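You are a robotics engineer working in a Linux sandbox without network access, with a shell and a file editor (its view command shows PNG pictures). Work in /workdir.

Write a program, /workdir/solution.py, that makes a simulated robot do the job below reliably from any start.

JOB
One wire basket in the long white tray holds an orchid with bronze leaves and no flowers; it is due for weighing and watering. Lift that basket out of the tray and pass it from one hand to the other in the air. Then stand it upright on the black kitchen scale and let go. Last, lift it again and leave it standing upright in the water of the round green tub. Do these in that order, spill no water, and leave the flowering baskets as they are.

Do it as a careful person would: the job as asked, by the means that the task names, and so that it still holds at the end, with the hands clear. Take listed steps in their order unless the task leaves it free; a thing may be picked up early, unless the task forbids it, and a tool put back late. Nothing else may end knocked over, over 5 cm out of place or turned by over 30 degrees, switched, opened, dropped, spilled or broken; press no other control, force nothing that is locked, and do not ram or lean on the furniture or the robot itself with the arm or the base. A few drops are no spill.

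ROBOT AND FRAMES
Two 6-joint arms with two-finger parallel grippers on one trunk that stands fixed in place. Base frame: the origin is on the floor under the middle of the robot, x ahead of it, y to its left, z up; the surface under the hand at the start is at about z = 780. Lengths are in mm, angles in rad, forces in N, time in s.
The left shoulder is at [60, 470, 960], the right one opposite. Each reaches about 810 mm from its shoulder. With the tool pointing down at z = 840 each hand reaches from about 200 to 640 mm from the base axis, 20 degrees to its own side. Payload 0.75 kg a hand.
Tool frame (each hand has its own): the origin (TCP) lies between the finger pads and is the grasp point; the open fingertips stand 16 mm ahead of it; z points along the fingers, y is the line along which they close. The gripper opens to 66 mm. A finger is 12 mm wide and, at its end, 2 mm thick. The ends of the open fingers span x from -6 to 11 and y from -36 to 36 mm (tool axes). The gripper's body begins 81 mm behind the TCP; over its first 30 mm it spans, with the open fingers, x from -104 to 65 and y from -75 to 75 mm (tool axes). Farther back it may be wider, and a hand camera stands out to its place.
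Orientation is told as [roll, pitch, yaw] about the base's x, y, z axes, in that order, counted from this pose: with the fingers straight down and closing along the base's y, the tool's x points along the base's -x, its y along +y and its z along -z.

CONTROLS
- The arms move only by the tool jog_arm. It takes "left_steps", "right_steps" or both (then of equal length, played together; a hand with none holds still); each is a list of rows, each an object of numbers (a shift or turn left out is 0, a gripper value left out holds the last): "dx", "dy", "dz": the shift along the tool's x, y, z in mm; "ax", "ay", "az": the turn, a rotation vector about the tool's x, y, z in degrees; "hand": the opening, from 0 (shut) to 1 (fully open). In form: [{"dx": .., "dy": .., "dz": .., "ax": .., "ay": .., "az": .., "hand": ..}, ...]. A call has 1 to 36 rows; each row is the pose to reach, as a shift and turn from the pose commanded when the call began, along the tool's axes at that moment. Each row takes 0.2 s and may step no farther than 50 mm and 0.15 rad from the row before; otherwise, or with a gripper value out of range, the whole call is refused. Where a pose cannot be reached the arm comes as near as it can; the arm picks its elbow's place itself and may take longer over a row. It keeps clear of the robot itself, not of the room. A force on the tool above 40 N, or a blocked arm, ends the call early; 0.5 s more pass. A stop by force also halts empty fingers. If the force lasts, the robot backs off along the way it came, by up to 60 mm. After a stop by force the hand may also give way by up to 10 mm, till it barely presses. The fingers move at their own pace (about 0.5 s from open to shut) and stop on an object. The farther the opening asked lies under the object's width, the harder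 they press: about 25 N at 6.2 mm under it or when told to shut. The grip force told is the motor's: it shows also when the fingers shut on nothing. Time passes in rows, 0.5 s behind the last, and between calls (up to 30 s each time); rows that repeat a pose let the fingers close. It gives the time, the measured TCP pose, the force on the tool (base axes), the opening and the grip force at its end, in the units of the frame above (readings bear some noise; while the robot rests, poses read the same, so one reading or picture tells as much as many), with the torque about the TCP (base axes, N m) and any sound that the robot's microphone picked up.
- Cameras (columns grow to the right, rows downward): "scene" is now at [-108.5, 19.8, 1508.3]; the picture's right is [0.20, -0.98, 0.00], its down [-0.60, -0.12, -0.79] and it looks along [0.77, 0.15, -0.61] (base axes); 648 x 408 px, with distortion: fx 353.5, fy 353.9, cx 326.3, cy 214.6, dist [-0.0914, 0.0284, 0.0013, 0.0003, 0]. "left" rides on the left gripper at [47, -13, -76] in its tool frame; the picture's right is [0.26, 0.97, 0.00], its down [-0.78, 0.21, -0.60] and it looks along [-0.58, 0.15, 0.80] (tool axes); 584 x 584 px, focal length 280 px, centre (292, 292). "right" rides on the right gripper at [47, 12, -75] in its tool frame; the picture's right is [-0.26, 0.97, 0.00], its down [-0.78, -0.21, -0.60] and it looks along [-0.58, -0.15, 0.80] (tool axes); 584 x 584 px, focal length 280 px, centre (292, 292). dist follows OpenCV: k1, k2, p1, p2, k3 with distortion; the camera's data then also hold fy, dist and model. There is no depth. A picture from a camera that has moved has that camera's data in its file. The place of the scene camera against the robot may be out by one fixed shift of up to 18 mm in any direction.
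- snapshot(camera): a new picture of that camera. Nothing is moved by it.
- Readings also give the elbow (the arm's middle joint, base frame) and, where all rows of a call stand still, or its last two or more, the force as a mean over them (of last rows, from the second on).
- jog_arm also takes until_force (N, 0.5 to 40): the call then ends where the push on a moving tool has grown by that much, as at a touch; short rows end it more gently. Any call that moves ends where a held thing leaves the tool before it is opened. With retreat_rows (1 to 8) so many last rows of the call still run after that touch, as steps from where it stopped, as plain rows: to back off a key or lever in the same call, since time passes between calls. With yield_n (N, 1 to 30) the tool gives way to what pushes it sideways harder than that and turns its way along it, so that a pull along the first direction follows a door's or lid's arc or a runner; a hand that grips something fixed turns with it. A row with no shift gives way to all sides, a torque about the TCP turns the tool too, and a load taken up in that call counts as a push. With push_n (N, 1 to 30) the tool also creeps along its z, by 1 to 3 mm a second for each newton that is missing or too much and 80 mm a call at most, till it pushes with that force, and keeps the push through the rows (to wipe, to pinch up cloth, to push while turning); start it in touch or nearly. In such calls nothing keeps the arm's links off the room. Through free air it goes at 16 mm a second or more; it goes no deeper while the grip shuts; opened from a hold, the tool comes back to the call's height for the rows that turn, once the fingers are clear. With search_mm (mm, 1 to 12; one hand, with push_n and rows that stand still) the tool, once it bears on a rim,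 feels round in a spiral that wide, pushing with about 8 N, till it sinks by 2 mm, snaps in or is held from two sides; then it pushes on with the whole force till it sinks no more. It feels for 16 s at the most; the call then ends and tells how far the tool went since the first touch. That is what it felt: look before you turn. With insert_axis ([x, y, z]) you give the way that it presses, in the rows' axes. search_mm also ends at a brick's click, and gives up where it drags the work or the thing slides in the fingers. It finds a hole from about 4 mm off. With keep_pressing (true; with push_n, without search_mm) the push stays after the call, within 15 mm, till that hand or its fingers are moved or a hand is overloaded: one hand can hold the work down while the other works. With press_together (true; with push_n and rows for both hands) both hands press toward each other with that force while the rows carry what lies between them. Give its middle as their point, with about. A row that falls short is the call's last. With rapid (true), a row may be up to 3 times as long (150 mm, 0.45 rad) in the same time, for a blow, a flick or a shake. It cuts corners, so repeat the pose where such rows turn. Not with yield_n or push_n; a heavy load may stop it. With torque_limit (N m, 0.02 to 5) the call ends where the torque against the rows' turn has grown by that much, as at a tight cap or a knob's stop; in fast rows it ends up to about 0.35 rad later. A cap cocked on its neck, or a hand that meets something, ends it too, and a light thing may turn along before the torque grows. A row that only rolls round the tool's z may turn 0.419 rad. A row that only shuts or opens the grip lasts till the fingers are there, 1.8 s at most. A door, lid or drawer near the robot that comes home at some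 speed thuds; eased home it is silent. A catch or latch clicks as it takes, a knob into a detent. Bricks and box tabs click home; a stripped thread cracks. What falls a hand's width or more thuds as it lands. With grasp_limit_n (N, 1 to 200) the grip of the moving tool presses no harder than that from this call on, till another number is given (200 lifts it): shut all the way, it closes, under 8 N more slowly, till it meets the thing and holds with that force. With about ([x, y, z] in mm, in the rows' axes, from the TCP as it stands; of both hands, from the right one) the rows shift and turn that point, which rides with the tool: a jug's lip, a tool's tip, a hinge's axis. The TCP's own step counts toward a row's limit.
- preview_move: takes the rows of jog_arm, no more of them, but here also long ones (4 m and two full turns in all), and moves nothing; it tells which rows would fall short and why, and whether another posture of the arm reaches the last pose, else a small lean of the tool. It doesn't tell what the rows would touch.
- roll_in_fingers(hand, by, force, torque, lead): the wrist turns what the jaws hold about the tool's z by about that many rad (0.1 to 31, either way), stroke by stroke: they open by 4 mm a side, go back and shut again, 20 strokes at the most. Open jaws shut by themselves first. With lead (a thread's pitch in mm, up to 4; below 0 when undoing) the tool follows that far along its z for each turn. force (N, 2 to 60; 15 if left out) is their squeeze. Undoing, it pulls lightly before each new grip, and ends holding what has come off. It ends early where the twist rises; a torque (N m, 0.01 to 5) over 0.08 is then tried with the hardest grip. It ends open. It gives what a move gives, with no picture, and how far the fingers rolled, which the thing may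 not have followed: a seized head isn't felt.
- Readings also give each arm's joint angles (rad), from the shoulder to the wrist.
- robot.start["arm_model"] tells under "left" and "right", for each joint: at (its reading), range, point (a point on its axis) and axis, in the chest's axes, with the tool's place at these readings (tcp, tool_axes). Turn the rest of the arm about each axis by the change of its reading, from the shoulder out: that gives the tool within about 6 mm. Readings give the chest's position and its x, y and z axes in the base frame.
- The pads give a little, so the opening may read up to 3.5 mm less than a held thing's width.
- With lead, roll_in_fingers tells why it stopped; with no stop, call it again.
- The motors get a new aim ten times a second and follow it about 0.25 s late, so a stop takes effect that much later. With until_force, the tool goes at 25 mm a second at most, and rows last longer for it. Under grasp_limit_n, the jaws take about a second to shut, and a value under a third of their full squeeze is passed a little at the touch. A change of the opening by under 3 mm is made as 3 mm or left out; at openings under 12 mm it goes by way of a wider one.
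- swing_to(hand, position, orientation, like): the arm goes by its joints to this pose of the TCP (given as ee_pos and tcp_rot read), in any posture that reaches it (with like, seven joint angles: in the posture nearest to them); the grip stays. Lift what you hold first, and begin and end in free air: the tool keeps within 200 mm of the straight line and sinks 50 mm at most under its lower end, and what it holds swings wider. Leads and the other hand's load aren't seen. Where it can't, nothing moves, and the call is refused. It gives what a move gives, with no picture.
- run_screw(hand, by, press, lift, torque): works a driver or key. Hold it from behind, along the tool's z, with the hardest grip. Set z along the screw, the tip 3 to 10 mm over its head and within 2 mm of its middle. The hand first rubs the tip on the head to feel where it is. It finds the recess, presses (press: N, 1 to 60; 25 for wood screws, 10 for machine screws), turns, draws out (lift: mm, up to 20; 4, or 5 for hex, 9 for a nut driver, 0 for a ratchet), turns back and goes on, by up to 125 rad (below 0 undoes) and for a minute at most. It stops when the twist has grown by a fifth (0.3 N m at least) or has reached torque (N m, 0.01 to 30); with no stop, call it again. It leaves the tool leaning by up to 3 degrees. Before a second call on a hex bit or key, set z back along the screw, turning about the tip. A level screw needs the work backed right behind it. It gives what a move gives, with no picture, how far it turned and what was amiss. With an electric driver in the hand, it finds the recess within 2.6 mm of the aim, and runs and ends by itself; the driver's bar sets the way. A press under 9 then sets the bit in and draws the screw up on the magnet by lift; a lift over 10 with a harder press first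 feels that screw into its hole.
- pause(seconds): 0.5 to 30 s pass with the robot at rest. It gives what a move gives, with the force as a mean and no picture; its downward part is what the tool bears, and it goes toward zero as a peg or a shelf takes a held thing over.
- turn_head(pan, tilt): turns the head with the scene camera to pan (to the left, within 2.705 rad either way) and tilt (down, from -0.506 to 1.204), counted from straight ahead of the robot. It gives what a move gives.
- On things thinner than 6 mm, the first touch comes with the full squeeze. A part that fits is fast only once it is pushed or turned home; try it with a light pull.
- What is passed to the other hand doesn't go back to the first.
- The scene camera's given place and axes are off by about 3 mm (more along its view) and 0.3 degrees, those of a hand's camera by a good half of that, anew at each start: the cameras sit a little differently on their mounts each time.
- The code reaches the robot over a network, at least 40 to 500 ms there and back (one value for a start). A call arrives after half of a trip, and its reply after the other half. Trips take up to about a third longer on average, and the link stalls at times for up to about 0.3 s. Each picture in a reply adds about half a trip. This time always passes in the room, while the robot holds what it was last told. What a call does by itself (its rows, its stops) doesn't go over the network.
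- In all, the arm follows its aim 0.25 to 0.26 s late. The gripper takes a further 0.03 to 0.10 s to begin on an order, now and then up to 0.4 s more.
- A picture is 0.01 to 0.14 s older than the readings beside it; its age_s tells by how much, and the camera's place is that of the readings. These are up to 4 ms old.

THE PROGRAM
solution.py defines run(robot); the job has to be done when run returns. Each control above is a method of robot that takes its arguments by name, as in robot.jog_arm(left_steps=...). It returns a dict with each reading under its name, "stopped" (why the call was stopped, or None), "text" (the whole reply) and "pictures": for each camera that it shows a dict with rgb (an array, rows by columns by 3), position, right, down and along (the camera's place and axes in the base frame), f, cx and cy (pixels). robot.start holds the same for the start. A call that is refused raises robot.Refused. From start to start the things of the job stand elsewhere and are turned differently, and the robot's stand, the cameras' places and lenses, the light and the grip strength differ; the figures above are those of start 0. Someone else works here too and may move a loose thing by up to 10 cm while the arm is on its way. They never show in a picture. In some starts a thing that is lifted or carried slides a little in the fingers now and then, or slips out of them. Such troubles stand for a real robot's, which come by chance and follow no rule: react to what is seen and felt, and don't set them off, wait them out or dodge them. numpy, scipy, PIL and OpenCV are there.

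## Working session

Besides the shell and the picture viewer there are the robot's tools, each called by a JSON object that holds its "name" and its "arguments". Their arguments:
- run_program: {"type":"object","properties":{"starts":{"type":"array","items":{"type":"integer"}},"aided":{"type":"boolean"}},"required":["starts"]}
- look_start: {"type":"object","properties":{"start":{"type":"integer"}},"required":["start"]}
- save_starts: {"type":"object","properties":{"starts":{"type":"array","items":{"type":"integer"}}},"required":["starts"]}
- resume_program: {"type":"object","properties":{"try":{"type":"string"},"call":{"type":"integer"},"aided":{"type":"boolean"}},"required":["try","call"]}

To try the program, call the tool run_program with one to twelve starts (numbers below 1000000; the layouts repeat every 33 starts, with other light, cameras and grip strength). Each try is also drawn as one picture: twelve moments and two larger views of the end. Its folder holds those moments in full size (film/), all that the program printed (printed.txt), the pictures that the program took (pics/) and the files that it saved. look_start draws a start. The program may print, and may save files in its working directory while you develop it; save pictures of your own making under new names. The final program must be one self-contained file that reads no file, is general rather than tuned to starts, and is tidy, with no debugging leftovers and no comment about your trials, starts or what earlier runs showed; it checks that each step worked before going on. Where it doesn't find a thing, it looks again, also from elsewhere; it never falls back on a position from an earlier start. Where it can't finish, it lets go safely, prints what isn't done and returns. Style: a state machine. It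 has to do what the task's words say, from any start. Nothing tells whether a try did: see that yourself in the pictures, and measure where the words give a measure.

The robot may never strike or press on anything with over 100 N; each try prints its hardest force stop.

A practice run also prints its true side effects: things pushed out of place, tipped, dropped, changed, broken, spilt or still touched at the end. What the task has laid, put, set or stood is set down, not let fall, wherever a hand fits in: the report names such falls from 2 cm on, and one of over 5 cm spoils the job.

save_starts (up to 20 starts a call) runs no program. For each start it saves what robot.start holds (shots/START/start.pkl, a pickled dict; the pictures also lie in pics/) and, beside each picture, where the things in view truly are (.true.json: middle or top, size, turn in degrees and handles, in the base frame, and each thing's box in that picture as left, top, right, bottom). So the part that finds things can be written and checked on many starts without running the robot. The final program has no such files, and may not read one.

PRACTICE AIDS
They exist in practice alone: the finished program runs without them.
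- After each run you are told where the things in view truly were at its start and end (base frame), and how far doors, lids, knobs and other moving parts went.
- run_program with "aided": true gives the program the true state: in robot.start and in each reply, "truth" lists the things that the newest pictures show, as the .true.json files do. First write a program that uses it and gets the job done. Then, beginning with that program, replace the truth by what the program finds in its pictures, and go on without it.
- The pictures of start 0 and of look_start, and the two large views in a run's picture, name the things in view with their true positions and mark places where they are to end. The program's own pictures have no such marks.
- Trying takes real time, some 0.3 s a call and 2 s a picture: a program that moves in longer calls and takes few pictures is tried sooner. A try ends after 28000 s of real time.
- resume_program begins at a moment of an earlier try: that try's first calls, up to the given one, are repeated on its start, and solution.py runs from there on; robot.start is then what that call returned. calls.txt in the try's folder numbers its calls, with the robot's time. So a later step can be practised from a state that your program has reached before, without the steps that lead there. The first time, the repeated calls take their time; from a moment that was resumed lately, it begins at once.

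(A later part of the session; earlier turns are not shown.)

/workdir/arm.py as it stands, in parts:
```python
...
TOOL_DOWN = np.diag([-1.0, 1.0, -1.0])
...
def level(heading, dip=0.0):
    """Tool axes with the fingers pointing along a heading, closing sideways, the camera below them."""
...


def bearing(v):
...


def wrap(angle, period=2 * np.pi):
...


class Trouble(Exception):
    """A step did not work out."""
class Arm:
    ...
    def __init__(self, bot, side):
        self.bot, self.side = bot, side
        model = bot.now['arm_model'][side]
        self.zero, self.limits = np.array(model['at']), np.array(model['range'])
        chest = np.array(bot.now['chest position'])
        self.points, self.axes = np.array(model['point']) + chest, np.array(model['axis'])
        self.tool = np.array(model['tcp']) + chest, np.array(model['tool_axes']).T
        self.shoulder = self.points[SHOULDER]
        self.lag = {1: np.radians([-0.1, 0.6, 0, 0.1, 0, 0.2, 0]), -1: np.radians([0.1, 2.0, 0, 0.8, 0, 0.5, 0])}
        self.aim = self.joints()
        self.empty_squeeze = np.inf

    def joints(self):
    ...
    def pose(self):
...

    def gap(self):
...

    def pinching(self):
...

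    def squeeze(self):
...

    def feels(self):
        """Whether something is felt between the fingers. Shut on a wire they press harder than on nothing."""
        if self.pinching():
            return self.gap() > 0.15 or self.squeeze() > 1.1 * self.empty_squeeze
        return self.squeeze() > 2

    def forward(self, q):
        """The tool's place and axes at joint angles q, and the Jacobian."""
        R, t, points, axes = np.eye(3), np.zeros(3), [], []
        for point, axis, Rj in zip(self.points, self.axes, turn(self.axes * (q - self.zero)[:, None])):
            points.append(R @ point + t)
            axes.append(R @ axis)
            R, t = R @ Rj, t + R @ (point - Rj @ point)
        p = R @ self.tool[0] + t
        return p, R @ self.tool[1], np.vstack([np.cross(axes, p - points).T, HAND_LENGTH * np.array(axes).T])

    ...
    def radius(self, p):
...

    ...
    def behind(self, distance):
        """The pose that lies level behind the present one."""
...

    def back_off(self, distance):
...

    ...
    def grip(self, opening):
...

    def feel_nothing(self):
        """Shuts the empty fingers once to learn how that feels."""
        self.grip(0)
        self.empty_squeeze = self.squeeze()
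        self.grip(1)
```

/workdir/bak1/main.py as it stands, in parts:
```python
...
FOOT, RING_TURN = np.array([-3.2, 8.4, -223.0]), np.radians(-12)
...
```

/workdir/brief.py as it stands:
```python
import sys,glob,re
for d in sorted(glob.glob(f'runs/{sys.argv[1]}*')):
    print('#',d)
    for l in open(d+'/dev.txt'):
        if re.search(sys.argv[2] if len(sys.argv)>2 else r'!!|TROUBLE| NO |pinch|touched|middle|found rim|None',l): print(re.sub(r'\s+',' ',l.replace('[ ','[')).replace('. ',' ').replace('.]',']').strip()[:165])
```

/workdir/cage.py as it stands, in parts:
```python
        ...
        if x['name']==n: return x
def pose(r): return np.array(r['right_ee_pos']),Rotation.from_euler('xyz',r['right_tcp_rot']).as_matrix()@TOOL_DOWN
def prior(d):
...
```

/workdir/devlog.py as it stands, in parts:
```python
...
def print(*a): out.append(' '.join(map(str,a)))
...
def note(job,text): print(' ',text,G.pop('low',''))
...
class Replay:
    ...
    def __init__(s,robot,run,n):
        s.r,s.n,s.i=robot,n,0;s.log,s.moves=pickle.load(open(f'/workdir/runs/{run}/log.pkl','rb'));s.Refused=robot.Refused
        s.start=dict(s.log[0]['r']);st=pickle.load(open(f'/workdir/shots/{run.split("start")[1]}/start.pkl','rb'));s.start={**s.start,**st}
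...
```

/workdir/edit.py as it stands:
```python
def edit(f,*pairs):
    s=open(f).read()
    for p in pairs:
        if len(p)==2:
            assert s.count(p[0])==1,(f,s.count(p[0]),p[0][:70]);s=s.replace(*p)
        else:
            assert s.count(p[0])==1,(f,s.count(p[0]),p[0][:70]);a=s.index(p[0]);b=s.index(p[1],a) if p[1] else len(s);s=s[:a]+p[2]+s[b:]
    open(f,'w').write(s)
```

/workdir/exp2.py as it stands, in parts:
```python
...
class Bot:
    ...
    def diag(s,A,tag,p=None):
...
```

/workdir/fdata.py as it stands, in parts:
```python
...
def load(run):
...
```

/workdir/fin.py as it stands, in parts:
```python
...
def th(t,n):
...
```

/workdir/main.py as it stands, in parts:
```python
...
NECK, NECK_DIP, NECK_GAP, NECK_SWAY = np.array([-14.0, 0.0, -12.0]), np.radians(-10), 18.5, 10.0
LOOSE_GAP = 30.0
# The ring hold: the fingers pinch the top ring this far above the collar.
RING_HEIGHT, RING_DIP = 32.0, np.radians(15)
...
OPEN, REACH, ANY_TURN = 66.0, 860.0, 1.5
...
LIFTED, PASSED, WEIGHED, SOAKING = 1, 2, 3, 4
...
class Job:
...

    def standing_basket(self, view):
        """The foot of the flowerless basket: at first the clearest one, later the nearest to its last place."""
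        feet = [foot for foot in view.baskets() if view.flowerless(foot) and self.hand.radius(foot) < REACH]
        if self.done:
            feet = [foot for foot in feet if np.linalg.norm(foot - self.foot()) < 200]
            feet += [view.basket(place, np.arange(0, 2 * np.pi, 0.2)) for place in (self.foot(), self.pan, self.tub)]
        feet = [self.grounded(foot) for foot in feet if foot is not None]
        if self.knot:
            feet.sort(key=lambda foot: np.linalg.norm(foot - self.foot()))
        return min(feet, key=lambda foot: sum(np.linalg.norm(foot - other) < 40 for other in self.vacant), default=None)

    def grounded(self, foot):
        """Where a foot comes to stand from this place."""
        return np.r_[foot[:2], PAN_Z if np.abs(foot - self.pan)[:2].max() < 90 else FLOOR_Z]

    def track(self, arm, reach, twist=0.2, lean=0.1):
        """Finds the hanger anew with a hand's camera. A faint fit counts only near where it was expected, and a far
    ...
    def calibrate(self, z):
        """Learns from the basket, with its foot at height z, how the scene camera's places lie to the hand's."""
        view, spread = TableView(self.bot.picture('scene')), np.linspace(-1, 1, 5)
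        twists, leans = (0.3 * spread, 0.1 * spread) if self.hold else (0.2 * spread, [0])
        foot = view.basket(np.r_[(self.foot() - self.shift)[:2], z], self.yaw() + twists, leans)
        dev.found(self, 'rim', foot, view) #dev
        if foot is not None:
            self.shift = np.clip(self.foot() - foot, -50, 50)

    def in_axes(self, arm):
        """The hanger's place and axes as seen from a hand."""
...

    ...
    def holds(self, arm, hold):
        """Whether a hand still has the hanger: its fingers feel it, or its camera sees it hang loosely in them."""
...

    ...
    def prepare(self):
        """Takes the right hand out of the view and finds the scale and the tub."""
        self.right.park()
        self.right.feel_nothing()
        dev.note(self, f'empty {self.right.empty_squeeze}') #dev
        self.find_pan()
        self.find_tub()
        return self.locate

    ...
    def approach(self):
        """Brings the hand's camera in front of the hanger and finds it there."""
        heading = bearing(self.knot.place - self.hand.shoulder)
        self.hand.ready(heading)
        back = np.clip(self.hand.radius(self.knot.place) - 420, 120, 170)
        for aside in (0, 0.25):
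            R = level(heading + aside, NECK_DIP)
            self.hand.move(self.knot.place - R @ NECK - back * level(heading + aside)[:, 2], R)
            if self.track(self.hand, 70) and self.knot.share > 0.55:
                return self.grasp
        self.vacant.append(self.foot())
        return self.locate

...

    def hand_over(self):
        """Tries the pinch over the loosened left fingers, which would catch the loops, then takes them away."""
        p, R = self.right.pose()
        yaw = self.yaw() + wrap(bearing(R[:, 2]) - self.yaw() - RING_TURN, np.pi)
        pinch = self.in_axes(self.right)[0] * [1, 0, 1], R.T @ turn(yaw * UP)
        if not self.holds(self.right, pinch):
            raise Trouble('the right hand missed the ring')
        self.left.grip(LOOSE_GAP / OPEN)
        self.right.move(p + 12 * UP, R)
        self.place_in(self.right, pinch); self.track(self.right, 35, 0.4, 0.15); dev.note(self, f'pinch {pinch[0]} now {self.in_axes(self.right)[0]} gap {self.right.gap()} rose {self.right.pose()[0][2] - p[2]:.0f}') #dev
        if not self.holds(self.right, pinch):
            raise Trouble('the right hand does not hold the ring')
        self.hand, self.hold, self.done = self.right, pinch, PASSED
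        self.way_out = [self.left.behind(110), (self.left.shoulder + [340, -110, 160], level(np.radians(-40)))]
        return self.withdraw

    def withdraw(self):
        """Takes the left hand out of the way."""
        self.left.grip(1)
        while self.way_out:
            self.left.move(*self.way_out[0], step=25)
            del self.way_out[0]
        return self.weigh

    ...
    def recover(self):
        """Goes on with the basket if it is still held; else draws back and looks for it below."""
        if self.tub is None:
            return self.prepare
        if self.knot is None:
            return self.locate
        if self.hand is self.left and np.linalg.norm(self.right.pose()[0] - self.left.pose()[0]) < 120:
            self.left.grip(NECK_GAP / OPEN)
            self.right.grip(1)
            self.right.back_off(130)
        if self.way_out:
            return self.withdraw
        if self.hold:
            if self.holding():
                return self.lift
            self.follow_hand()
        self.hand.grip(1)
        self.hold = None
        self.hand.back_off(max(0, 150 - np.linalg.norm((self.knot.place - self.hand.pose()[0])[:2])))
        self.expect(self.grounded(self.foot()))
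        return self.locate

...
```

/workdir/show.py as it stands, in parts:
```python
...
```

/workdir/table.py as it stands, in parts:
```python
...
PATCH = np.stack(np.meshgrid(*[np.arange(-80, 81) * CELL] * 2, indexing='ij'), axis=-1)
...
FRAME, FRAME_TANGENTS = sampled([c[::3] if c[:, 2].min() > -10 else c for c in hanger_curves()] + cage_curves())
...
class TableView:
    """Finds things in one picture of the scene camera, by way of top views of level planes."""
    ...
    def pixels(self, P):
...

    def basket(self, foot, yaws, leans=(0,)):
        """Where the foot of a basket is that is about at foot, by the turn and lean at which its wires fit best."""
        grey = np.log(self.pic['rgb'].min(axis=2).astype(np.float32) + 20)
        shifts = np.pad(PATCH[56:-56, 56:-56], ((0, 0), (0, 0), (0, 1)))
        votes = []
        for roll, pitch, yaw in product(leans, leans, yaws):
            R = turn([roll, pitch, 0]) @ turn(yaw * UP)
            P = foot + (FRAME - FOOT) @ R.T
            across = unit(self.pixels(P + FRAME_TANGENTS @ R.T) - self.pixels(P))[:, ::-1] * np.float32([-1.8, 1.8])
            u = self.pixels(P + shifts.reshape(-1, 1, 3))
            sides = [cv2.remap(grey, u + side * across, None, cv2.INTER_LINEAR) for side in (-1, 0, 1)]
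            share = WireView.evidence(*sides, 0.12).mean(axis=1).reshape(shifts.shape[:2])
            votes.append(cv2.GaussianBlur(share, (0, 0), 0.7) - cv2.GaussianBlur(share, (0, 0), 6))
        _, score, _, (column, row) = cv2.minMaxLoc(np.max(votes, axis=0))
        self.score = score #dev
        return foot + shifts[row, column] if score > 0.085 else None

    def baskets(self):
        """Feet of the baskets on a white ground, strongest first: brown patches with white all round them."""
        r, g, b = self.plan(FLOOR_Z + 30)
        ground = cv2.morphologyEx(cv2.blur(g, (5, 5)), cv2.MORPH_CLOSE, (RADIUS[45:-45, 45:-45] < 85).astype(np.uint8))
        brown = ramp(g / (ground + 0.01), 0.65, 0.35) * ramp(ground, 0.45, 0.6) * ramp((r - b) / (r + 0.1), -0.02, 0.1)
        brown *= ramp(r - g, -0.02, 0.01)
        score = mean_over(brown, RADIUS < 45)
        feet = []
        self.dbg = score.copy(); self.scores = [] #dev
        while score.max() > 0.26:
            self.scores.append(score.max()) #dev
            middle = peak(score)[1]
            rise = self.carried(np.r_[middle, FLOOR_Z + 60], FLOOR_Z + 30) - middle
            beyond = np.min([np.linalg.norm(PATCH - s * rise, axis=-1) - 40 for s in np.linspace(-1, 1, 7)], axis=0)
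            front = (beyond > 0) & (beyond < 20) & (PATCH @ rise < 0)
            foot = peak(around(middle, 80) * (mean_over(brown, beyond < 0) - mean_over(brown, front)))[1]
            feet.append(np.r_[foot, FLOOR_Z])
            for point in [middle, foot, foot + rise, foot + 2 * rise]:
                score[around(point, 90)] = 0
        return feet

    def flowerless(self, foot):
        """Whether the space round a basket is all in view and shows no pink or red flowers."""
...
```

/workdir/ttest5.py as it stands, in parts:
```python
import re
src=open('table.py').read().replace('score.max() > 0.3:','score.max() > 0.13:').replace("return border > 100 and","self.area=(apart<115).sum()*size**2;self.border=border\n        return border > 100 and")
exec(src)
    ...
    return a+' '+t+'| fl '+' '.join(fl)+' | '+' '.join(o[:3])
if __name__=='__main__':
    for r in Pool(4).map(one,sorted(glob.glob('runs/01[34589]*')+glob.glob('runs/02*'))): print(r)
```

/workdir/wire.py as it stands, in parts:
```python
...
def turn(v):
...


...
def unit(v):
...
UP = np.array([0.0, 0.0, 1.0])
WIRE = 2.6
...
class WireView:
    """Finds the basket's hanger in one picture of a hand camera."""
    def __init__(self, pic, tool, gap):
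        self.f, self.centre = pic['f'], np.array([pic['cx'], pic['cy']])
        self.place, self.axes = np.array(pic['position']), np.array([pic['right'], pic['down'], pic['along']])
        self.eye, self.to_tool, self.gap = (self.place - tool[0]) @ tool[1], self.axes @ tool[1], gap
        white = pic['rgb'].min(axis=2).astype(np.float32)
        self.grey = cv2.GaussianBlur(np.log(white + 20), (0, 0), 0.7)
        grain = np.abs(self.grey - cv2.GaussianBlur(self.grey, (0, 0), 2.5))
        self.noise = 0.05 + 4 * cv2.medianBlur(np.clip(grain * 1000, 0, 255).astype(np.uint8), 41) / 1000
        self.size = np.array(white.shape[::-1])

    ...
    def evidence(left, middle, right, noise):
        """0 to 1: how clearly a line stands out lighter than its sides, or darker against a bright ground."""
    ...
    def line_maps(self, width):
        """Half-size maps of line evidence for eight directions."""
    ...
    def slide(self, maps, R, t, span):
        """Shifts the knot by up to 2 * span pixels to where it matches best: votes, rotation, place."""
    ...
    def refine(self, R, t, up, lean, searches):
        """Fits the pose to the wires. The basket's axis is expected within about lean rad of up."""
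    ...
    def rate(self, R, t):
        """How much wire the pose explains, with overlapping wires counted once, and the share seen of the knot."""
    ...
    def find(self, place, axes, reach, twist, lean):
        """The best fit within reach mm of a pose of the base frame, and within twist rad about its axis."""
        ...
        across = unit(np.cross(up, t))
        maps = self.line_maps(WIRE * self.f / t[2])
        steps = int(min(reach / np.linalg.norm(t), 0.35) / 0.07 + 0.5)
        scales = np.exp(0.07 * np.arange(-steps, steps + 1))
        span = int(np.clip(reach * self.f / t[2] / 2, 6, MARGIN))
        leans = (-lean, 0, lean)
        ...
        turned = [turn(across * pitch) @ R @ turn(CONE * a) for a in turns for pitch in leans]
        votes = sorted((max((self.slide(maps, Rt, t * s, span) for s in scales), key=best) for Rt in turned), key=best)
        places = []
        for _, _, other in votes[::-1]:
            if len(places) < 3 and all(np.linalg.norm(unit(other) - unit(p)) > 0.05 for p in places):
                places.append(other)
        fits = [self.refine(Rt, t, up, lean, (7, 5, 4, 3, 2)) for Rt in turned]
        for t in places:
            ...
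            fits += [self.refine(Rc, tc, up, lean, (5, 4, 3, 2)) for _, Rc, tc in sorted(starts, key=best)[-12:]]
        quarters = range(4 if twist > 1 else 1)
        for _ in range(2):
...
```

```bash
cd /workdir; python3 brief.py 023_start113 . | sed -n 18,48p | cut -c1-165; echo; python3 brief.py 023_start101 . | sed -n 20,38p | cut -c1-165
```

```text
[7] found scale [425.5 72.5 798 ] 0.77 err [-2.5 2.5] TRUE [788 273 1102] yaw -50 tilt 4 foot 875
[8] found tub [532.5 -152.5 784 ] 0.77 0.95 err [2.5 -2.5] TRUE [788 273 1102] yaw -50 tilt 4 foot 875
flex [ 0 0 -0 -99] [560 95 1094] [54 42 -86] dip -12 F [-14 3 -8] tau [3.1 2.7]
flex [-7 0 0 0] [542 100 1167] [47 41 -86] dip -12 F [23 -8 -6] tau [7.1 1.8]
flex [0 12 0 0] [538 102 1097] [47 54 -88] dip -12 F [0 -2 1] tau [-0.5 -0.4]
flex [-7 0 0 0] [522 107 1170] [41 53 -87] dip -12 F [10 -3 -9] tau [6.8 2.6]
flex [0 12 0 0] [513 110 1101] [41 66 -89] dip -12 F [4 -3 2] tau [-0.8 -1.1]
== present t=69 call 30 gaps 19.9 66.1 N 8.4 0.1
[9] L ok 0.51 11 [518.3 123.7 1113.7] d1 tool [-15.2 1.4 -11.5] yaw -165 up [0.3 -0.4] head -104 gap 19.9 TRUE [522 130 1120] yaw 211 tilt 7 foot 889
== take t=78 call 34 gaps 19.9 66.1 N 8.0 0.0
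[10] R ok 0.60 27 [404.1 48.2 1080.7] d11 tool [-5.1 -8.1 135.7] yaw -97 up [7.8 -2.8] head 80 gap 66.1 TRUE [402 60 1077] yaw -96 tilt 4 foot 849
[11] R ok 0.52 18 [402 49.1 1079.8] d2 tool [9.9 6.5 77 ] yaw -95 up [8 -1] head 80 gap 66.1 TRUE [402 60 1076] yaw -96 tilt 4 foot 849
[12] R ok 0.45 11 [401 52.1 1078.8] d3 tool [23.8 3.6 42 ] yaw -96 up [9 2] head 80 gap 66.1 TRUE [402 60 1075] yaw -96 tilt 4 foot 848
[13] R ok 0.39 7 [400.6 54.7 1077.3] d3 tool [31.3 5.7 4.1] yaw -97 up [9.3 3 ] head 80 gap 66.1 TRUE [402 60 1075] yaw -96 tilt 4 foot 847
[14] R ok 0.42 7 [400.4 54.4 1077.1] d0 tool [31.6 6 2.3] yaw -96 up [9.9 6 ] head 80 gap 66.1 TRUE [402 60 1074] yaw -96 tilt 4 foot 847
== hand_over t=96 call 45 gaps 20.6 2.8 N 11.1 32.7
FAKE MISS
[15] R NO 0.36 9 [416.4 15.4 1076.1] d22 tool [43 -19.2 0.5] yaw -98 up [-5.9 3.3] head 80 gap 0.0 TRUE [404 60 1065] yaw -96 tilt 3 foot 838
pinch [31.8 0 0.5] now [31.8 -0 0.5] gap 0.0 rose 10
== withdraw t=104 call 51 gaps 30.1 0.0 N 0.6 25.6
== weigh t=113 call 54 gaps 66.1 0.0 N 0.0 25.4
[16] found rim [354.1 51.6 866.8] 0.12 err [-48.9 -8.4] TRUE [394 57 1021] yaw -96 tilt 0 foot 798
TROUBLE the basket slipped out
== recover t=121 call 56 gaps 66.1 0.0 N 0.1 25.2
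== locate t=126 call 58 gaps 66.1 66.1 N 0.1 0.0
[17] found basket [455 75 798] 0.05 err [52 15]
== approach t=129 call 60 gaps 66.1 66.1 N 0.1 0.1
[18] R ok 0.63 2 [438.3 111.5 1053.5] d52 tool [-10.3 35.3 180 ] yaw -96 up [3.3 -4.3] head 54 gap 66.1 TRUE [394 57 1021] yaw -96 tilt 0 foot 798
== grasp t=138 call 63 gaps 66.1 66.1 N 0.1 0.1
[19] R NO 0.34 12 [472.2 98.4 1074 ] d42 tool [-17.3 -28.1 108.8] yaw -84 up [3.5 2.9] head 38 gap 66.1 TRUE [394 57 1021] yaw -96 tilt 0 foot 798
TROUBLE the hanger is no longer where it was

flex [ 0 0 -0 -85] [622 226 1099] [50 50 -87] dip -13 F [10 -1 -5] tau [3.8 0.9]
flex [-7 0 0 0] [604 228 1173] [43 49 -86] dip -13 F [ 5 1 -11] tau [6.7 3.2]
flex [0 13 0 0] [596 228 1099] [43 62 -89] dip -12 F [6 -1 0] tau [0.3 -0.6]
== present t=56 call 27 gaps 19.2 66.0 N 3.4 0.1
[9] L ok 0.52 15 [597 243.3 1106.6] d4 tool [-10.8 0.5 -13.3] yaw 137 up [3.3 -1.2] head -90 gap 19.2 TRUE [599 231 1107] yaw 133 tilt 4 foot 880
== take t=67 call 32 gaps 19.2 66.0 N 3.7 0.1
[10] R ok 0.63 28 [357.4 50.3 1058.3] d26 tool [15.1 16.9 140.2] yaw 117 up [-1.2 -1.4] head 98 gap 66.0 TRUE [372 51 1072] yaw 116 tilt 5 foot 845
[11] R ok 0.63 26 [357.5 51.7 1059.8] d2 tool [10.9 -3.2 76.7] yaw 118 up [-1.7 -1.6] head 98 gap 66.0 TRUE [372 51 1072] yaw 116 tilt 5 foot 844
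[12] R ok 0.47 16 [358.5 53.9 1060.7] d2 tool [18.6 -2.1 41 ] yaw 118 up [-1.7 -1.7] head 98 gap 66.0 TRUE [372 51 1071] yaw 116 tilt 5 foot 844
[13] R ok 0.38 8 [359.6 55.8 1061.3] d2 tool [30.5 -2.8 6.7] yaw 117 up [-1.2 -1.1] head 98 gap 66.0 TRUE [372 51 1071] yaw 116 tilt 5 foot 843
[14] R ok 0.37 8 [359.8 56.6 1061.5] d1 tool [31.3 -0.9 5.9] yaw 115 up [-1.8 -2.5] head 98 gap 66.0 TRUE [372 51 1070] yaw 116 tilt 5 foot 843
== hand_over t=86 call 43 gaps 19.2 1.9 N 3.5 33.1
FAKE MISS
[15] R ok 0.54 17 [360.7 19.1 1060.3] d9 tool [41.1 0.6 4 ] yaw 116 up [-5.7 -1.9] head 98 gap 0.0 TRUE [373 52 1063] yaw 117 tilt 6 foot 833
pinch [32 -0 4] now [41.1 0.6 4 ] gap 0.0 rose 8
TROUBLE the right hand does not hold the ring
== recover t=93 call 49 gaps 30.0 0.0 N 1.6 25.4
!! 50 jog_arm stopped in row 3 (left hand): the held thing left the tool; the commanded pose is now the []
TROUBLE stopped in row 3 (left hand): the held thing left the tool; the commanded pose is now the measured one
```

```bash
cd /workdir; python3 brief.py 023_start111 . | sed -n 20,42p | cut -c1-165; python3 fin.py 023
```

```text
[9] found tub [582.5 -192.5 784 ] 0.73 0.94 err [2.5 7.5] TRUE [786 251 1111] yaw -74 tilt 4 foot 883
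flex [ 0 0 -0 -68] [594 136 1104] [57 36 -86] dip -13 F [-19 4 -7] tau [2 2.3]
!! 29 jog_arm stopped in row 5 (left hand): the force on the tool passed its limit at 40 N (the readings []
flex [-7 0 0 0] [592 137 1106] [56 37 -86] dip -13 F [3 -1 0] tau [0.1 -0.2]
flex [0 2 0 0] [594 136 1090] [56 39 -86] dip -12 F [3 -1 2] tau [-0.9 -0.7]
flex [-7 0 0 0] [576 140 1168] [49 38 -85] dip -13 F [29 -7 -4] tau [6.9 1.5]
flex [0 13 0 0] [573 142 1093] [49 52 -88] dip -12 F [4 -2 2] tau [-0.6 -0.8]
flex [-7 0 0 0] [556 146 1166] [42 51 -87] dip -13 F [12 -2 -10] tau [7.3 2.7]
flex [0 12 0 0] [546 148 1098] [43 64 -89] dip -12 F [1 -1 2] tau [-1 -0.7]
== present t=76 call 34 gaps 20.2 66.0 N 7.5 0.0
[10] L ok 0.51 14 [550.6 164.5 1114.6] d5 tool [-20.2 1.4 -12.9] yaw -145 up [3.8 7.6] head -99 gap 20.2 TRUE [562 175 1120] yaw 220 tilt 5 foot 892
== take t=86 call 39 gaps 19.7 66.0 N 6.8 0.0
[11] R ok 0.58 25 [410.2 16 1064.3] d16 tool [10 -4.2 145 ] yaw -91 up [5.3 0.9] head 80 gap 66.0 TRUE [428 19 1074] yaw -93 tilt 6 foot 844
[12] R ok 0.55 21 [412.5 19.2 1065.1] d4 tool [10.4 -1.9 77.9] yaw -91 up [4.9 -0.6] head 80 gap 66.0 TRUE [428 19 1073] yaw -93 tilt 6 foot 843
[13] R ok 0.42 12 [414.9 21.9 1065.5] d4 tool [22 1.2 40.3] yaw -91 up [5.2 -0.3] head 80 gap 66.0 TRUE [428 19 1073] yaw -93 tilt 6 foot 842
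[14] R ok 0.43 10 [416.2 22.1 1065.4] d1 tool [31.9 1.4 4.9] yaw -91 up [5 1.3] head 80 gap 66.0 TRUE [428 19 1072] yaw -93 tilt 6 foot 842
[15] R ok 0.41 9 [416.1 21.9 1064.7] d1 tool [32.4 2.6 3.1] yaw -91 up [4.6 1.1] head 80 gap 66.0 TRUE [428 19 1072] yaw -93 tilt 6 foot 841
== hand_over t=105 call 50 gaps 19.8 2.2 N 6.1 33.1
FAKE MISS
[16] R ok 0.46 10 [405.9 -14.4 1066.8] d11 tool [41.9 5.7 2.9] yaw -93 up [1.5 2.3] head 80 gap 0.0 TRUE [428 20 1066] yaw -95 tilt 3 foot 840
pinch [32 0 2.9] now [41.9 5.7 2.9] gap 0.0 rose 12
TROUBLE the right hand does not hold the ring
== recover t=112 call 56 gaps 30.0 0.0 N 0.5 25.7
runs/023_start101 take foot 843.0 on pan [  3. -14.] in tub (array([4., 2.]), 0, 784.0) t 231.7
runs/023_start111 take foot 841.0 on pan [0. 8.] in tub (array([-26.,   7.]), 1, 784.0) t 309.9
runs/023_start113 take foot 847.0 on pan [4. 9.] in tub (array([20., -8.]), 0, 784.0) t 283.8
runs/023_start114 take foot 837.0 on pan [ 3. 10.] in tub (array([ 2., -9.]), 0, 784.0) t 219.1
runs/023_start115 take foot 841.0 on pan [-10. -12.] in tub (array([ -1., -11.]), 0, 784.0) t 163.8
runs/023_start116 take foot 854.0 on pan [15.  5.] in tub (array([ -3., -15.]), 0, 784.0) t 211.4
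{'name': 'bronze wing basket', 'centre': [527.0, -215.0, 913.0], 'size': [104.0, 104.0, 259.0], 'yaw': -141.0, 'tilt': 0, 'foot_top_z': [784.0, 1043.0], 'handles': [[518.0, -217.0, 1007.0]]}
{'name': 'soak tub', 'top': [530.0, -200.0, 784.0], 'size': [126.0, 126.0], 'yaw': -90.0}
{'name': 'kitchen scale pan', 'top': [428.0, 20.0, 798.0], 'size': [146.0, 140.0], 'yaw': -90.0}
```

```bash
cd /workdir; python3 - <<'E'
import glob,pickle,numpy as np
for d in sorted(glob.glob('runs/02*')+glob.glob('runs/019*')+glob.glob('runs/018*')):
    log,moves=pickle.load(open(d+'/log.pkl','rb'))
    g=np.array([(i,m[2]['right_finger_gap'],m[2]['right_gripper_force']) for i,m in enumerate(moves) if m[2]['right_finger_gap']<9])
    cal=g[g[:,0]<4];g=g[g[:,0]>=4];h=g[g[:,1]>.05];e=g[g[:,1]<=.05]
    print(d[5:].replace('start',''),'cal',cal[:,1:].tolist(),'| hold gap %.1f..%.1f N first %.1f %.1f..%.1f'%(h[:,1].min(),h[:,1].max(),h[0,2],h[:,2].min(),h[:,2].max()) if len(h) else '','| zero',' '.join('%.1f'%x for x in e[:8,2]))
E
```

```text
018_19 cal [] | hold gap 2.1..2.4 N first 22.4 22.4..23.6 | zero 
018_41 cal [] | hold gap 2.1..2.1 N first 31.3 30.4..31.5 | zero 23.9 24.0 24.2 24.2 24.2
018_51 cal [] | hold gap 2.2..2.2 N first 28.0 27.4..28.4 | zero 
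018_52 cal [] | hold gap 2.1..2.1 N first 20.7 20.4..21.5 | zero 
019_33 cal [] | hold gap 2.2..2.9 N first 24.3 23.4..24.8 | zero 
019_34 cal [] | hold gap 1.5..2.6 N first 33.5 32.2..33.5 | zero 25.7
019_35 cal [] | hold gap 2.0..2.0 N first 32.9 32.6..33.4 | zero 
019_36 cal [] | hold gap 2.1..2.1 N first 29.7 29.2..30.7 | zero 
019_37 cal [] | hold gap 0.3..2.1 N first 30.2 29.5..30.5 | zero 
019_38 cal [] | hold gap 1.8..2.2 N first 20.1 19.5..20.5 | zero 
019_39 cal [] | hold gap 2.0..2.2 N first 29.1 28.7..29.7 | zero 
019_40 cal [] | hold gap 2.1..2.1 N first 33.1 32.6..33.3 | zero 
020_35 cal [[0.0, 26.0]]  | zero 
020_42 cal [[0.0, 25.3]] | hold gap 2.1..2.3 N first 33.0 32.4..33.1 | zero 25.7 25.7 25.1 25.7 25.7 25.4 25.4 25.7
020_44 cal [[0.0, 25.5]] | hold gap 1.8..2.1 N first 33.0 32.2..33.5 | zero 
020_45 cal [[0.0, 19.4]] | hold gap 2.1..2.3 N first 25.2 24.5..25.6 | zero 
021_43 cal [[0.0, 20.2]] | hold gap 2.0..2.4 N first 27.1 26.4..27.4 | zero 
021_46 cal [[0.0, 25.2]] | hold gap 2.0..2.5 N first 33.0 32.7..33.6 | zero 25.9
021_47 cal [[0.0, 17.0]] | hold gap 2.2..2.9 N first 21.7 21.4..22.8 | zero 16.1
021_48 cal [[0.0, 26.2]] | hold gap 1.9..2.1 N first 33.0 32.3..33.5 | zero 
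023_101 cal [[0.0, 23.4]] | hold gap 1.9..1.9 N first 33.1 32.4..33.6 | zero 25.4 25.4 25.4 25.1
023_111 cal [[0.0, 25.7]] | hold gap 1.6..2.2 N first 33.1 32.7..33.6 | zero 25.7 25.7 25.7 24.1
023_113 cal [[0.0, 23.0]] | hold gap 2.1..2.8 N first 32.7 32.7..33.0 | zero 25.6 25.6 25.3 25.0 25.4 25.4 25.2
023_114 cal [[0.0, 25.6]] | hold gap 1.7..2.0 N first 33.5 32.4..33.6 | zero 
023_115 cal [[0.0, 19.6]] | hold gap 2.0..2.2 N first 25.2 24.3..25.5 | zero 
023_116 cal [[0.0, 21.4]] | hold gap 2.0..2.0 N first 26.9 26.3..27.3 | zero 
```

```bash
cd /workdir; python3 brief.py 023_start113 . | sed -n 49,58p | cut -c1-165; python3 show.py 023_start113 17 18 19 20
```

```text
== recover t=143 call 65 gaps 66.1 66.1 N 0.1 0.1
== locate t=149 call 67 gaps 66.1 66.1 N 0.1 0.1
[20] found basket [452.5 72.5 798 ] 0.04 err [50.5 12.5]
== approach t=151 call 69 gaps 66.1 66.1 N 0.0 0.1
[21] R ok 0.84 5 [400.7 47.4 1021.7] d58 tool [ 4.3 27.2 104 ] yaw -97 up [4.2 -4.2] head 54 gap 66.1 TRUE [394 57 1021] yaw -96 tilt 0 foot 798
== grasp t=160 call 72 gaps 66.1 66.1 N 0.0 0.0
[22] R ok 0.83 8 [399.8 48.9 1017.9] d4 tool [8.7 1.6 85.9] yaw -97 up [3.4 -4.5] head 38 gap 66.1 TRUE [394 57 1021] yaw -96 tilt 0 foot 798
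[23] R ok 0.83 40 [399.7 48.9 1018.2] d0 tool [-8.2 2.2 31.7] yaw -97 up [3 -5] head 38 gap 66.1 TRUE [394 57 1021] yaw -96 tilt 0 foot 798
[24] R ok 0.72 32 [400.6 49.7 1020.3] d2 tool [-17 -0.7 -9 ] yaw -96 up [3.5 -4.8] head 38 gap 66.1 TRUE [394 57 1021] yaw -96 tilt 0 foot 798
[25] R ok 0.70 31 [400.1 49.9 1021.3] d1 tool [-13.5 1.6 -12.4] yaw -96 up [3.2 -5 ] head 38 gap 66.1 TRUE [394 57 1021] yaw -96 tilt 0 foot 798
```

View /workdir/v/a.png

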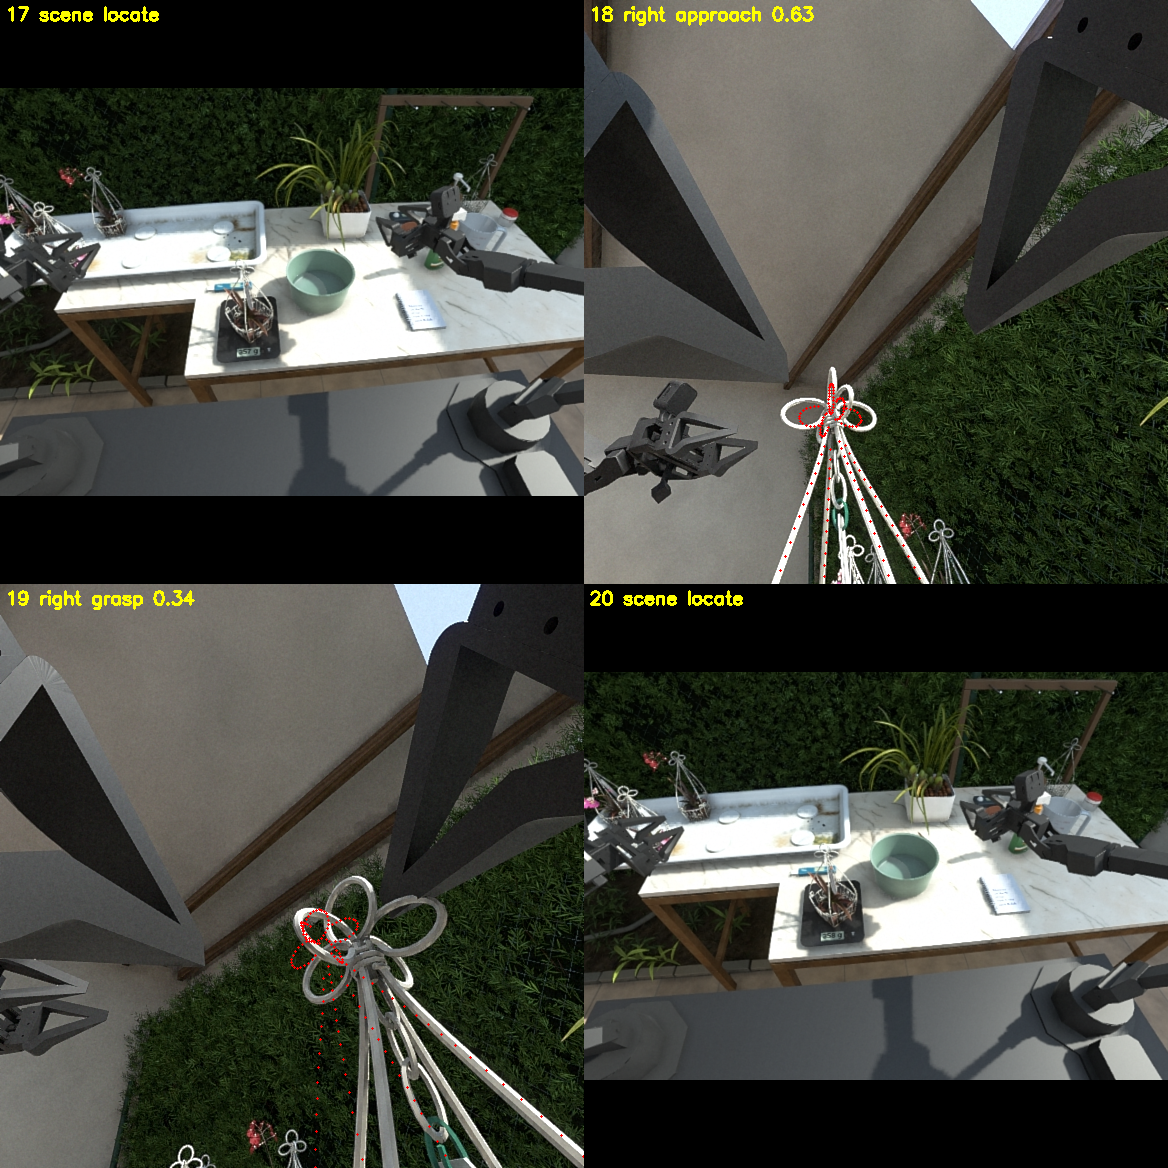

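```bash
cd /workdir; python3 - <<'E'
from table import *
import pickle
np.set_printoptions(precision=1,suppress=True)
for run,idx in (('023_start113',[17,20]),('021_start43',[26]),('021_start46',[21]),('021_start47',[17]),('023_start111',None)):
    log,moves=pickle.load(open(f'runs/{run}/log.pkl','rb'))
    idx=idx or [i for i,l in enumerate(log) if l['tag']=='locate'][1:]
    for i in idx:
        l=log[i];T={t['name']:t for t in l['truth']};c=np.array(T['bronze wing basket']['centre']);V=TableView(l['pic'])
        pan=np.array([x for x in log if x.get('found',('',))[0]=='scale'][-1]['found'][1]);tub=np.array([x for x in log if x.get('found',('',))[0]=='tub'][0]['found'][1])
        print(run,i,'true',c,'brown',[(b[:2]-c[:2],'%.2f'%s) for b,s in zip(V.baskets(),V.scores) if np.linalg.norm(b-c)<260])
        for n,p in (('pan',pan),('tub',tub),('pan-40',pan-[40,0,0])):
            f=V.basket(p,np.arange(0,2*np.pi,.2));print('    ',n,None if f is None else (f-c)[:2],'%.3f'%V.score)
log,moves=pickle.load(open(f'runs/023_start113/log.pkl','rb'));l=log[18];r=l['r']
R=Rotation.from_euler('xyz',r['right_tcp_rot']).as_matrix()@TOOL_DOWN
W=WireView(l['pic'],(np.array(r['right_ee_pos']),R),66);pr=l['prior'];print('prior dist',np.linalg.norm(pr[0]-W.place),'true',np.linalg.norm(np.array([400,48,1020])-W.place))
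print(W.find(*pr)[::2],W.find(W.place+(pr[0]-W.place)*.8,*pr[1:])[::2])
E
```

```text
023_start113 17 true [403.  60. 927.] brown [(array([-15.5, -15. ]), '0.69'), (array([52., 15.]), '0.31')]
     pan [-5.  0.] 0.179
     tub None 0.045
     pan-40 [-5.  0.] 0.180
023_start113 20 true [402.  60. 927.] brown [(array([-17., -15.]), '0.68'), (array([50.5, 12.5]), '0.32')]
     pan [-4.  0.] 0.172
     tub None 0.045
     pan-40 [-4.  0.] 0.172
021_start43 26 true [ 470. -164.  913.] brown [(array([ 7.5, -6. ]), '0.68')]
     pan None 0.045
     tub [15. -6.] 0.122
     pan-40 None 0.045
021_start46 21 true [452. -25. 927.] brown [(array([15.5, 17.5]), '0.61'), (array([10.5,  0. ]), '0.31')]
     pan [8.5 5. ] 0.156
     tub None 0.047
     pan-40 [6. 5.] 0.110
021_start47 17 true [434.  67. 927.] brown [(array([51. , 10.5]), '0.76'), (array([-94. , -34.5]), '0.57'), (array([-1.5, 18. ]), '0.30')]
     pan [-3.5  5.5] 0.166
     tub None 0.049
     pan-40 [-3.5  5.5] 0.162
023_start111 27 true [456.  28. 927.] brown [(array([-6.,  2.]), '0.71'), (array([-66. , -45.5]), '0.33')]
     pan [2.  4.5] 0.154
     tub None 0.040
     pan-40 [2.  4.5] 0.154
prior dist 231.78606515491822 true 180.82306268836396
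(array([ 438.3,  111.5, 1053.5]), np.float64(0.6259970860766895)) (array([ 400.2,   46.3, 1021.4]), np.float64(0.8364886417086411))
```

```bash
cd /workdir; nproc; cat > capture.py <<'E'
import sys,importlib,glob,pickle,time
import numpy as np,cv2
from multiprocessing import Pool
from scipy.spatial.transform import Rotation
cv2.setNumThreads(1)
W=importlib.import_module(sys.argv[1]);TD=np.diag([-1.,1,-1])
def cases():
    out=[];rng=np.random.default_rng(1)
    for f in sorted(glob.glob('runs/019*/log.pkl')+glob.glob('runs/02*/log.pkl')):
        log,_=pickle.load(open(f,'rb'))
        for i,l in enumerate(log):
            if l['tag']=='approach' and 'fit' in l and l['fit'][2]>.68:
                b=[t for t in l['truth'] if t['name']=='bronze wing basket'][0]
                if np.linalg.norm(l['fit'][0]-b['handles'][0])>55: continue
                ray=W.unit(l['fit'][0]-l['pic']['position']);ray[2]=0;ray=W.unit(ray);side=np.cross(W.UP,ray)
                for a in (0,.7,-1.6,np.pi): out.append((f[5:-8]+':%d'%i,l,75*(np.cos(a)*ray+np.sin(a)*side)+W.UP*rng.uniform(-20,20),a))
    return out
def one(c):
    n,l,off,a=c;r=l['r'];s=l['cam'];R=Rotation.from_euler('xyz',r[s+'_tcp_rot']).as_matrix()@TD;t=time.time()
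    V=W.WireView(l['pic'],(np.array(r[s+'_ee_pos']),R),66);S=V.find(l['fit'][0]+off,np.eye(3),70,1.5,.1)
    return n,a,np.linalg.norm(S.place-l['fit'][0]),S.share,time.time()-t
if __name__=='__main__':
    res=Pool(4).map(one,cases())
    bad=[r for r in res if r[2]>15]
    print(len(res),'cases',len(bad),'bad; time %.1f'%np.mean([r[4] for r in res]),'by angle',{a:sum(r[1]==a for r in bad) for a in (0,.7,-1.6,np.pi)})
    print(' '.join('%.0f/%.2f'%r[2:4] for r in bad))
E
cp wire.py wire_a.py; python3 - <<'E'
from edit import edit
edit('wire.py',
("        votes = sorted((max((self.slide(maps, Rt, t * s, span) for s in scales), key=best) for Rt in turned), key=best)\n        places = []\n        for _, _, other in votes[::-1]:\n            if len(places) < 3 and all(np.linalg.norm(unit(other) - unit(p)) > 0.05 for p in places):\n                places.append(other)\n",
"""        votes = sorted((self.slide(maps, Rt, t * s, span) for Rt in turned for s in scales), key=best)
        places = []
        for _, _, other in votes[::-1]:
            new = all(np.linalg.norm(unit(other) - unit(p)) > 0.05 or abs(np.log(other[2] / p[2])) > 0.17 for p in places)
            if new and len(places) < 3 + steps // 2:
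                places.append(other)
"""))
E
export OMP_NUM_THREADS=1 OPENBLAS_NUM_THREADS=1; time python3 capture.py wire_a
```

```text
2
112 cases 4 bad; time 4.5 by angle {0: 0, 0.7: 0, -1.6: 4, 3.141592653589793: 0}
50/0.54 66/0.44 161/0.44 124/0.43
real	2m8.033s
user	4m6.669s
sys	0m4.521s
```

```bash
cd /workdir; export OMP_NUM_THREADS=1 OPENBLAS_NUM_THREADS=1; time python3 capture.py wire
```

```text
112 cases 2 bad; time 5.8 by angle {0: 0, 0.7: 0, -1.6: 2, 3.141592653589793: 0}
73/0.42 111/0.46
real	2m42.829s
user	5m15.383s
sys	0m4.586s
```

```bash
cd /workdir; python3 - <<'E'
from edit import edit
edit('table.py',
("    def basket(self, foot, yaws","    def baskets(self):",'''    def basket(self, feet, yaws, leans=(0,)):
        """The foot of a basket near one of these feet, by the place, turn and lean at which its wires fit best."""
        grey = np.log(self.pic['rgb'].min(axis=2).astype(np.float32) + 20)
        shifts = np.pad(PATCH[56:-56, 56:-56], ((0, 0), (0, 0), (0, 1)))
        best, found = 0.085, None
        for foot, roll, pitch, yaw in product(feet, leans, leans, yaws):
            R = turn([roll, pitch, 0]) @ turn(yaw * UP)
            P = foot + (FRAME - FOOT) @ R.T
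            across = unit(self.pixels(P + FRAME_TANGENTS @ R.T) - self.pixels(P))[:, ::-1] * np.float32([-1.8, 1.8])
            u = self.pixels(P + shifts.reshape(-1, 1, 3))
            sides = [cv2.remap(grey, u + side * across, None, cv2.INTER_LINEAR) for side in (-1, 0, 1)]
            share = WireView.evidence(*sides, 0.12).mean(axis=1).reshape(shifts.shape[:2])
            votes = cv2.GaussianBlur(share, (0, 0), 0.7) - cv2.GaussianBlur(share, (0, 0), 6)
            _, score, _, (column, row) = cv2.minMaxLoc(votes)
            if score > best:
                best, found = score, foot + shifts[row, column]
        self.score = best #dev
        return found

'''))
edit('arm.py',
("        self.empty_squeeze = np.inf\n","        self.wire_squeeze = 0.0\n"),
("    def feels(self):","    def forward(self",'''    def feels(self):
        """Whether something is felt between the fingers. The pads can close over a wire till no gap is read,
        but they press harder then than on nothing."""
        if not self.pinching():
            return self.squeeze() > 2
        if self.gap() > 0.15:
            self.wire_squeeze = max(self.wire_squeeze, self.squeeze())
        return self.gap() > 0.15 or self.squeeze() > 0.9 * self.wire_squeeze > 0

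'''),
("\n    def feel_nothing(self):",None,""))
edit('main.py',
("LOOSE_GAP = 30.0\n",""),
("        self.right.feel_nothing()\n        dev.note(self, f'empty {self.right.empty_squeeze}') #dev\n",""),
("    def standing_basket(self, view):","    def grounded(self",'''    def standing_basket(self, view):
        """The foot of the flowerless basket. Once lifted, it can only have come down near its way."""
        feet = [foot for foot in view.baskets() if view.flowerless(foot) and self.hand.radius(foot) < REACH]
        if self.done:
            feet = [self.grounded(foot) for foot in feet if np.linalg.norm(foot - self.foot()) < 200]
            fit = view.basket(feet + [self.foot(), self.pan, self.tub], np.arange(0, 2 * np.pi, 0.2))
            if fit is not None:
                feet.insert(0, self.grounded(fit))
        return min(feet, key=lambda foot: sum(np.linalg.norm(foot - other) < 40 for other in self.vacant), default=None)

'''),
("        foot = view.basket(np.r_[(self.foot() - self.shift)[:2], z], self.yaw() + twists, leans)","        foot = view.basket([np.r_[(self.foot() - self.shift)[:2], z]], self.yaw() + twists, leans)"),
("        for aside in (0, 0.25):","        for aside, enough in ((0, 0.7), (0.25, 0.55)):"),
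("self.track(self.hand, 70) and self.knot.share > 0.55:","self.track(self.hand, 70) and self.knot.share > enough:"),
("    def hand_over(self):","    def withdraw(self):",'''    def hand_over(self):
        """Opens the left hand once the right one feels the ring. From then on the basket is the right hand's."""
        R = self.right.pose()[1]
        yaw = self.yaw() + wrap(bearing(R[:, 2]) - self.yaw() - RING_TURN, np.pi)
        pinch = self.in_axes(self.right)[0] * [1, 0, 1], R.T @ turn(yaw * UP)
        if not self.right.feels():
            raise Trouble('the right hand missed the ring')
        self.hold = None
        self.left.grip(1)
        if not self.holds(self.right, pinch):
            raise Trouble('the ring slipped out as the left hand opened')
        self.hand, self.hold, self.done = self.right, pinch, PASSED
        self.way_out = [self.left.behind(110), (self.left.shoulder + [340, -110, 160], level(np.radians(-40)))]
        return self.withdraw

'''),
('''way."""
        self.left.grip(1)
''','''way."""
'''),
("            self.left.grip(NECK_GAP / OPEN)\n            self.right.grip(1)\n            self.right.back_off(130)\n","            self.right.grip(1)\n            self.right.back_off(130)\n"),
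)
E
python3 - <<'E'
import sys;sys.path.insert(0,'/workdir')
from table import *
import pickle
log,moves=pickle.load(open(f'/workdir/runs/023_start113/log.pkl','rb'));l=log[18];r=l['r']
R=Rotation.from_euler('xyz',r['right_tcp_rot']).as_matrix()@TOOL_DOWN
W=WireView(l['pic'],(np.array(r['right_ee_pos']),R),66);print(W.find(*l['prior'])[::2])
E
grep -n "def check" -A14 arm.py; grep -n "def grip" -A4 arm.py
```

```text
(array([ 438.32605942,  111.46904792, 1053.51186269]), np.float64(0.6259970860766895))
120:    def check(self):
121-        """Whether the last call ran through. Two stops are no trouble for this arm: one for the other hand's load,
122-        and one by force while it is stretched, because joint friction reads as a large force there."""
123-        stopped = self.bot.now['stopped'] or ''
124-        if not stopped and 'out of reach' not in self.bot.now['text']:
125-            return True
126-        self.aim = self.joints()
127-        if 'left the tool' in stopped and f'{self.side} hand' not in stopped:
128-            return False
129-        if 'force' in stopped and self.joints()[ELBOW] < BENT:
130-            return False
131-        raise Trouble(stopped or f'the {self.side} hand fell short')
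132-
133-    def follow(self, path):
134-        """Plays a list of joint angles, about one a row, and tells whether they all ran."""
258:    def grip(self, opening):
259-        self.bot.call('jog_arm', **{self.side + '_steps': [{'hand': opening}] * 3})
260-        self.check()
```

```bash
cd /workdir; python3 - <<'E'
import sys;sys.path.insert(0,'/workdir')
from table import *
import pickle
np.set_printoptions(precision=2,suppress=True,linewidth=160)
log,moves=pickle.load(open(f'/workdir/runs/023_start113/log.pkl','rb'));l=log[18];r=l['r']
R=Rotation.from_euler('xyz',r['right_tcp_rot']).as_matrix()@TOOL_DOWN
W=WireView(l['pic'],(np.array(r['right_ee_pos']),R),66);pr=l['prior']
good=W.find(W.place+(pr[0]-W.place)*.8,*pr[1:]);bad=W.find(*pr)
t=W.axes@(pr[0]-W.place);print('prior',t)
for S in good,bad:
    tt=W.axes@(S.place-W.place);print(tt,np.log(tt[2]/t[2]),np.log(np.linalg.norm(tt)/np.linalg.norm(t)),W.rate(W.axes@S.axes,tt),S.axes[:,2])
maps=W.line_maps(WIRE*W.f/t[2]);Rg=W.axes@good.axes
for s in np.exp(.07*np.arange(-8,5)):
    v,_,tt=W.slide(maps,Rg,t*s,int(70*W.f/t[2]/2));print('%.2f'%np.log(s),'%.1f'%v,tt)
E
```

```text
prior [  -4.65 -111.05  203.42]
[ 24.56 -76.64 161.33] -0.23178932911412606 -0.2512881799836318 (np.float64(39.98362647871629), np.float64(0.8363772059011749)) [ 0.07 -0.08  0.99]
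[  36.46 -111.1   234.64] 0.14279990033945536 0.12307568216499347 (np.float64(35.37472635688397), np.float64(0.6249035007973113)) [ 0.06 -0.08  1.  ]
-0.56 14.4 [ 13.14 -60.11 116.19]
-0.49 15.2 [ 14.09 -72.49 124.62]
-0.42 14.8 [ 15.11 -75.83 133.65]
-0.35 19.2 [ 22.36 -69.02 143.34]
-0.28 22.5 [ 23.98 -72.93 153.74]
-0.21 24.2 [ 26.9  -77.04 164.89]
-0.14 19.7 [ 30.12 -82.62 176.84]
-0.07 18.5 [ 28.23 -87.25 189.66]
0.00 15.4 [ 30.28 -93.58 203.42]
0.07 13.8 [  32.48 -100.37  218.16]
0.14 14.7 [  18.09 -179.64  233.98]
0.21 16.2 [  22.99 -120.84  250.95]
0.28 16.6 [  20.8  -202.78  269.14]
```

```bash
cd /workdir; python3 - <<'E'
import sys;sys.path.insert(0,'/workdir')
src=open('wire.py').read().replace("        fits = [self.refine(Rt, t, up","        print('places',np.array(places).round().tolist());print([('%.1f'%v,tt.round().tolist()) for v,_,tt in votes[::-1][:10]])\n        fits = [self.refine(Rt, t, up").replace("        quarters = range","        print([('%.1f %.2f'%f[:2],f[3].round().tolist()) for f in sorted(fits,key=best)[::-1][:12]])\n        quarters = range")
exec(src);TOOL_DOWN=np.diag([-1.,1,-1])
import pickle
log,moves=pickle.load(open(f'/workdir/runs/023_start113/log.pkl','rb'));l=log[18];r=l['r']
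R=Rotation.from_euler('xyz',r['right_tcp_rot']).as_matrix()@TOOL_DOWN
W=WireView(l['pic'],(np.array(r['right_ee_pos']),R),66);pr=l['prior'];W.find(*pr)
E
```

```text
places [[27.0, -121.0, 251.0], [12.0, -175.0, 251.0], [24.0, -73.0, 154.0], [1.0, -223.0, 251.0], [46.0, -203.0, 269.0]]
[('25.9', [27.0, -121.0, 251.0]), ('23.7', [28.0, -121.0, 251.0]), ('23.5', [29.0, -128.0, 269.0]), ('23.2', [25.0, -114.0, 234.0]), ('23.2', [30.0, -126.0, 269.0]), ('23.0', [27.0, -121.0, 251.0]), ('22.9', [12.0, -175.0, 251.0]), ('22.9', [24.0, -73.0, 154.0]), ('22.8', [12.0, -177.0, 251.0]), ('22.6', [27.0, -121.0, 251.0])]
[('32.2 0.51', [41.0, -129.0, 268.0]), ('29.3 0.65', [24.0, -79.0, 166.0]), ('29.2 0.65', [24.0, -79.0, 166.0]), ('28.9 0.59', [27.0, -102.0, 205.0]), ('28.7 0.62', [31.0, -96.0, 208.0]), ('28.5 0.58', [27.0, -103.0, 206.0]), ('28.5 0.66', [23.0, -73.0, 153.0]), ('28.2 0.66', [23.0, -72.0, 153.0]), ('27.8 0.58', [27.0, -102.0, 205.0]), ('25.7 0.62', [25.0, -77.0, 163.0]), ('25.4 0.61', [25.0, -76.0, 160.0]), ('22.8 0.55', [25.0, -78.0, 165.0])]
```

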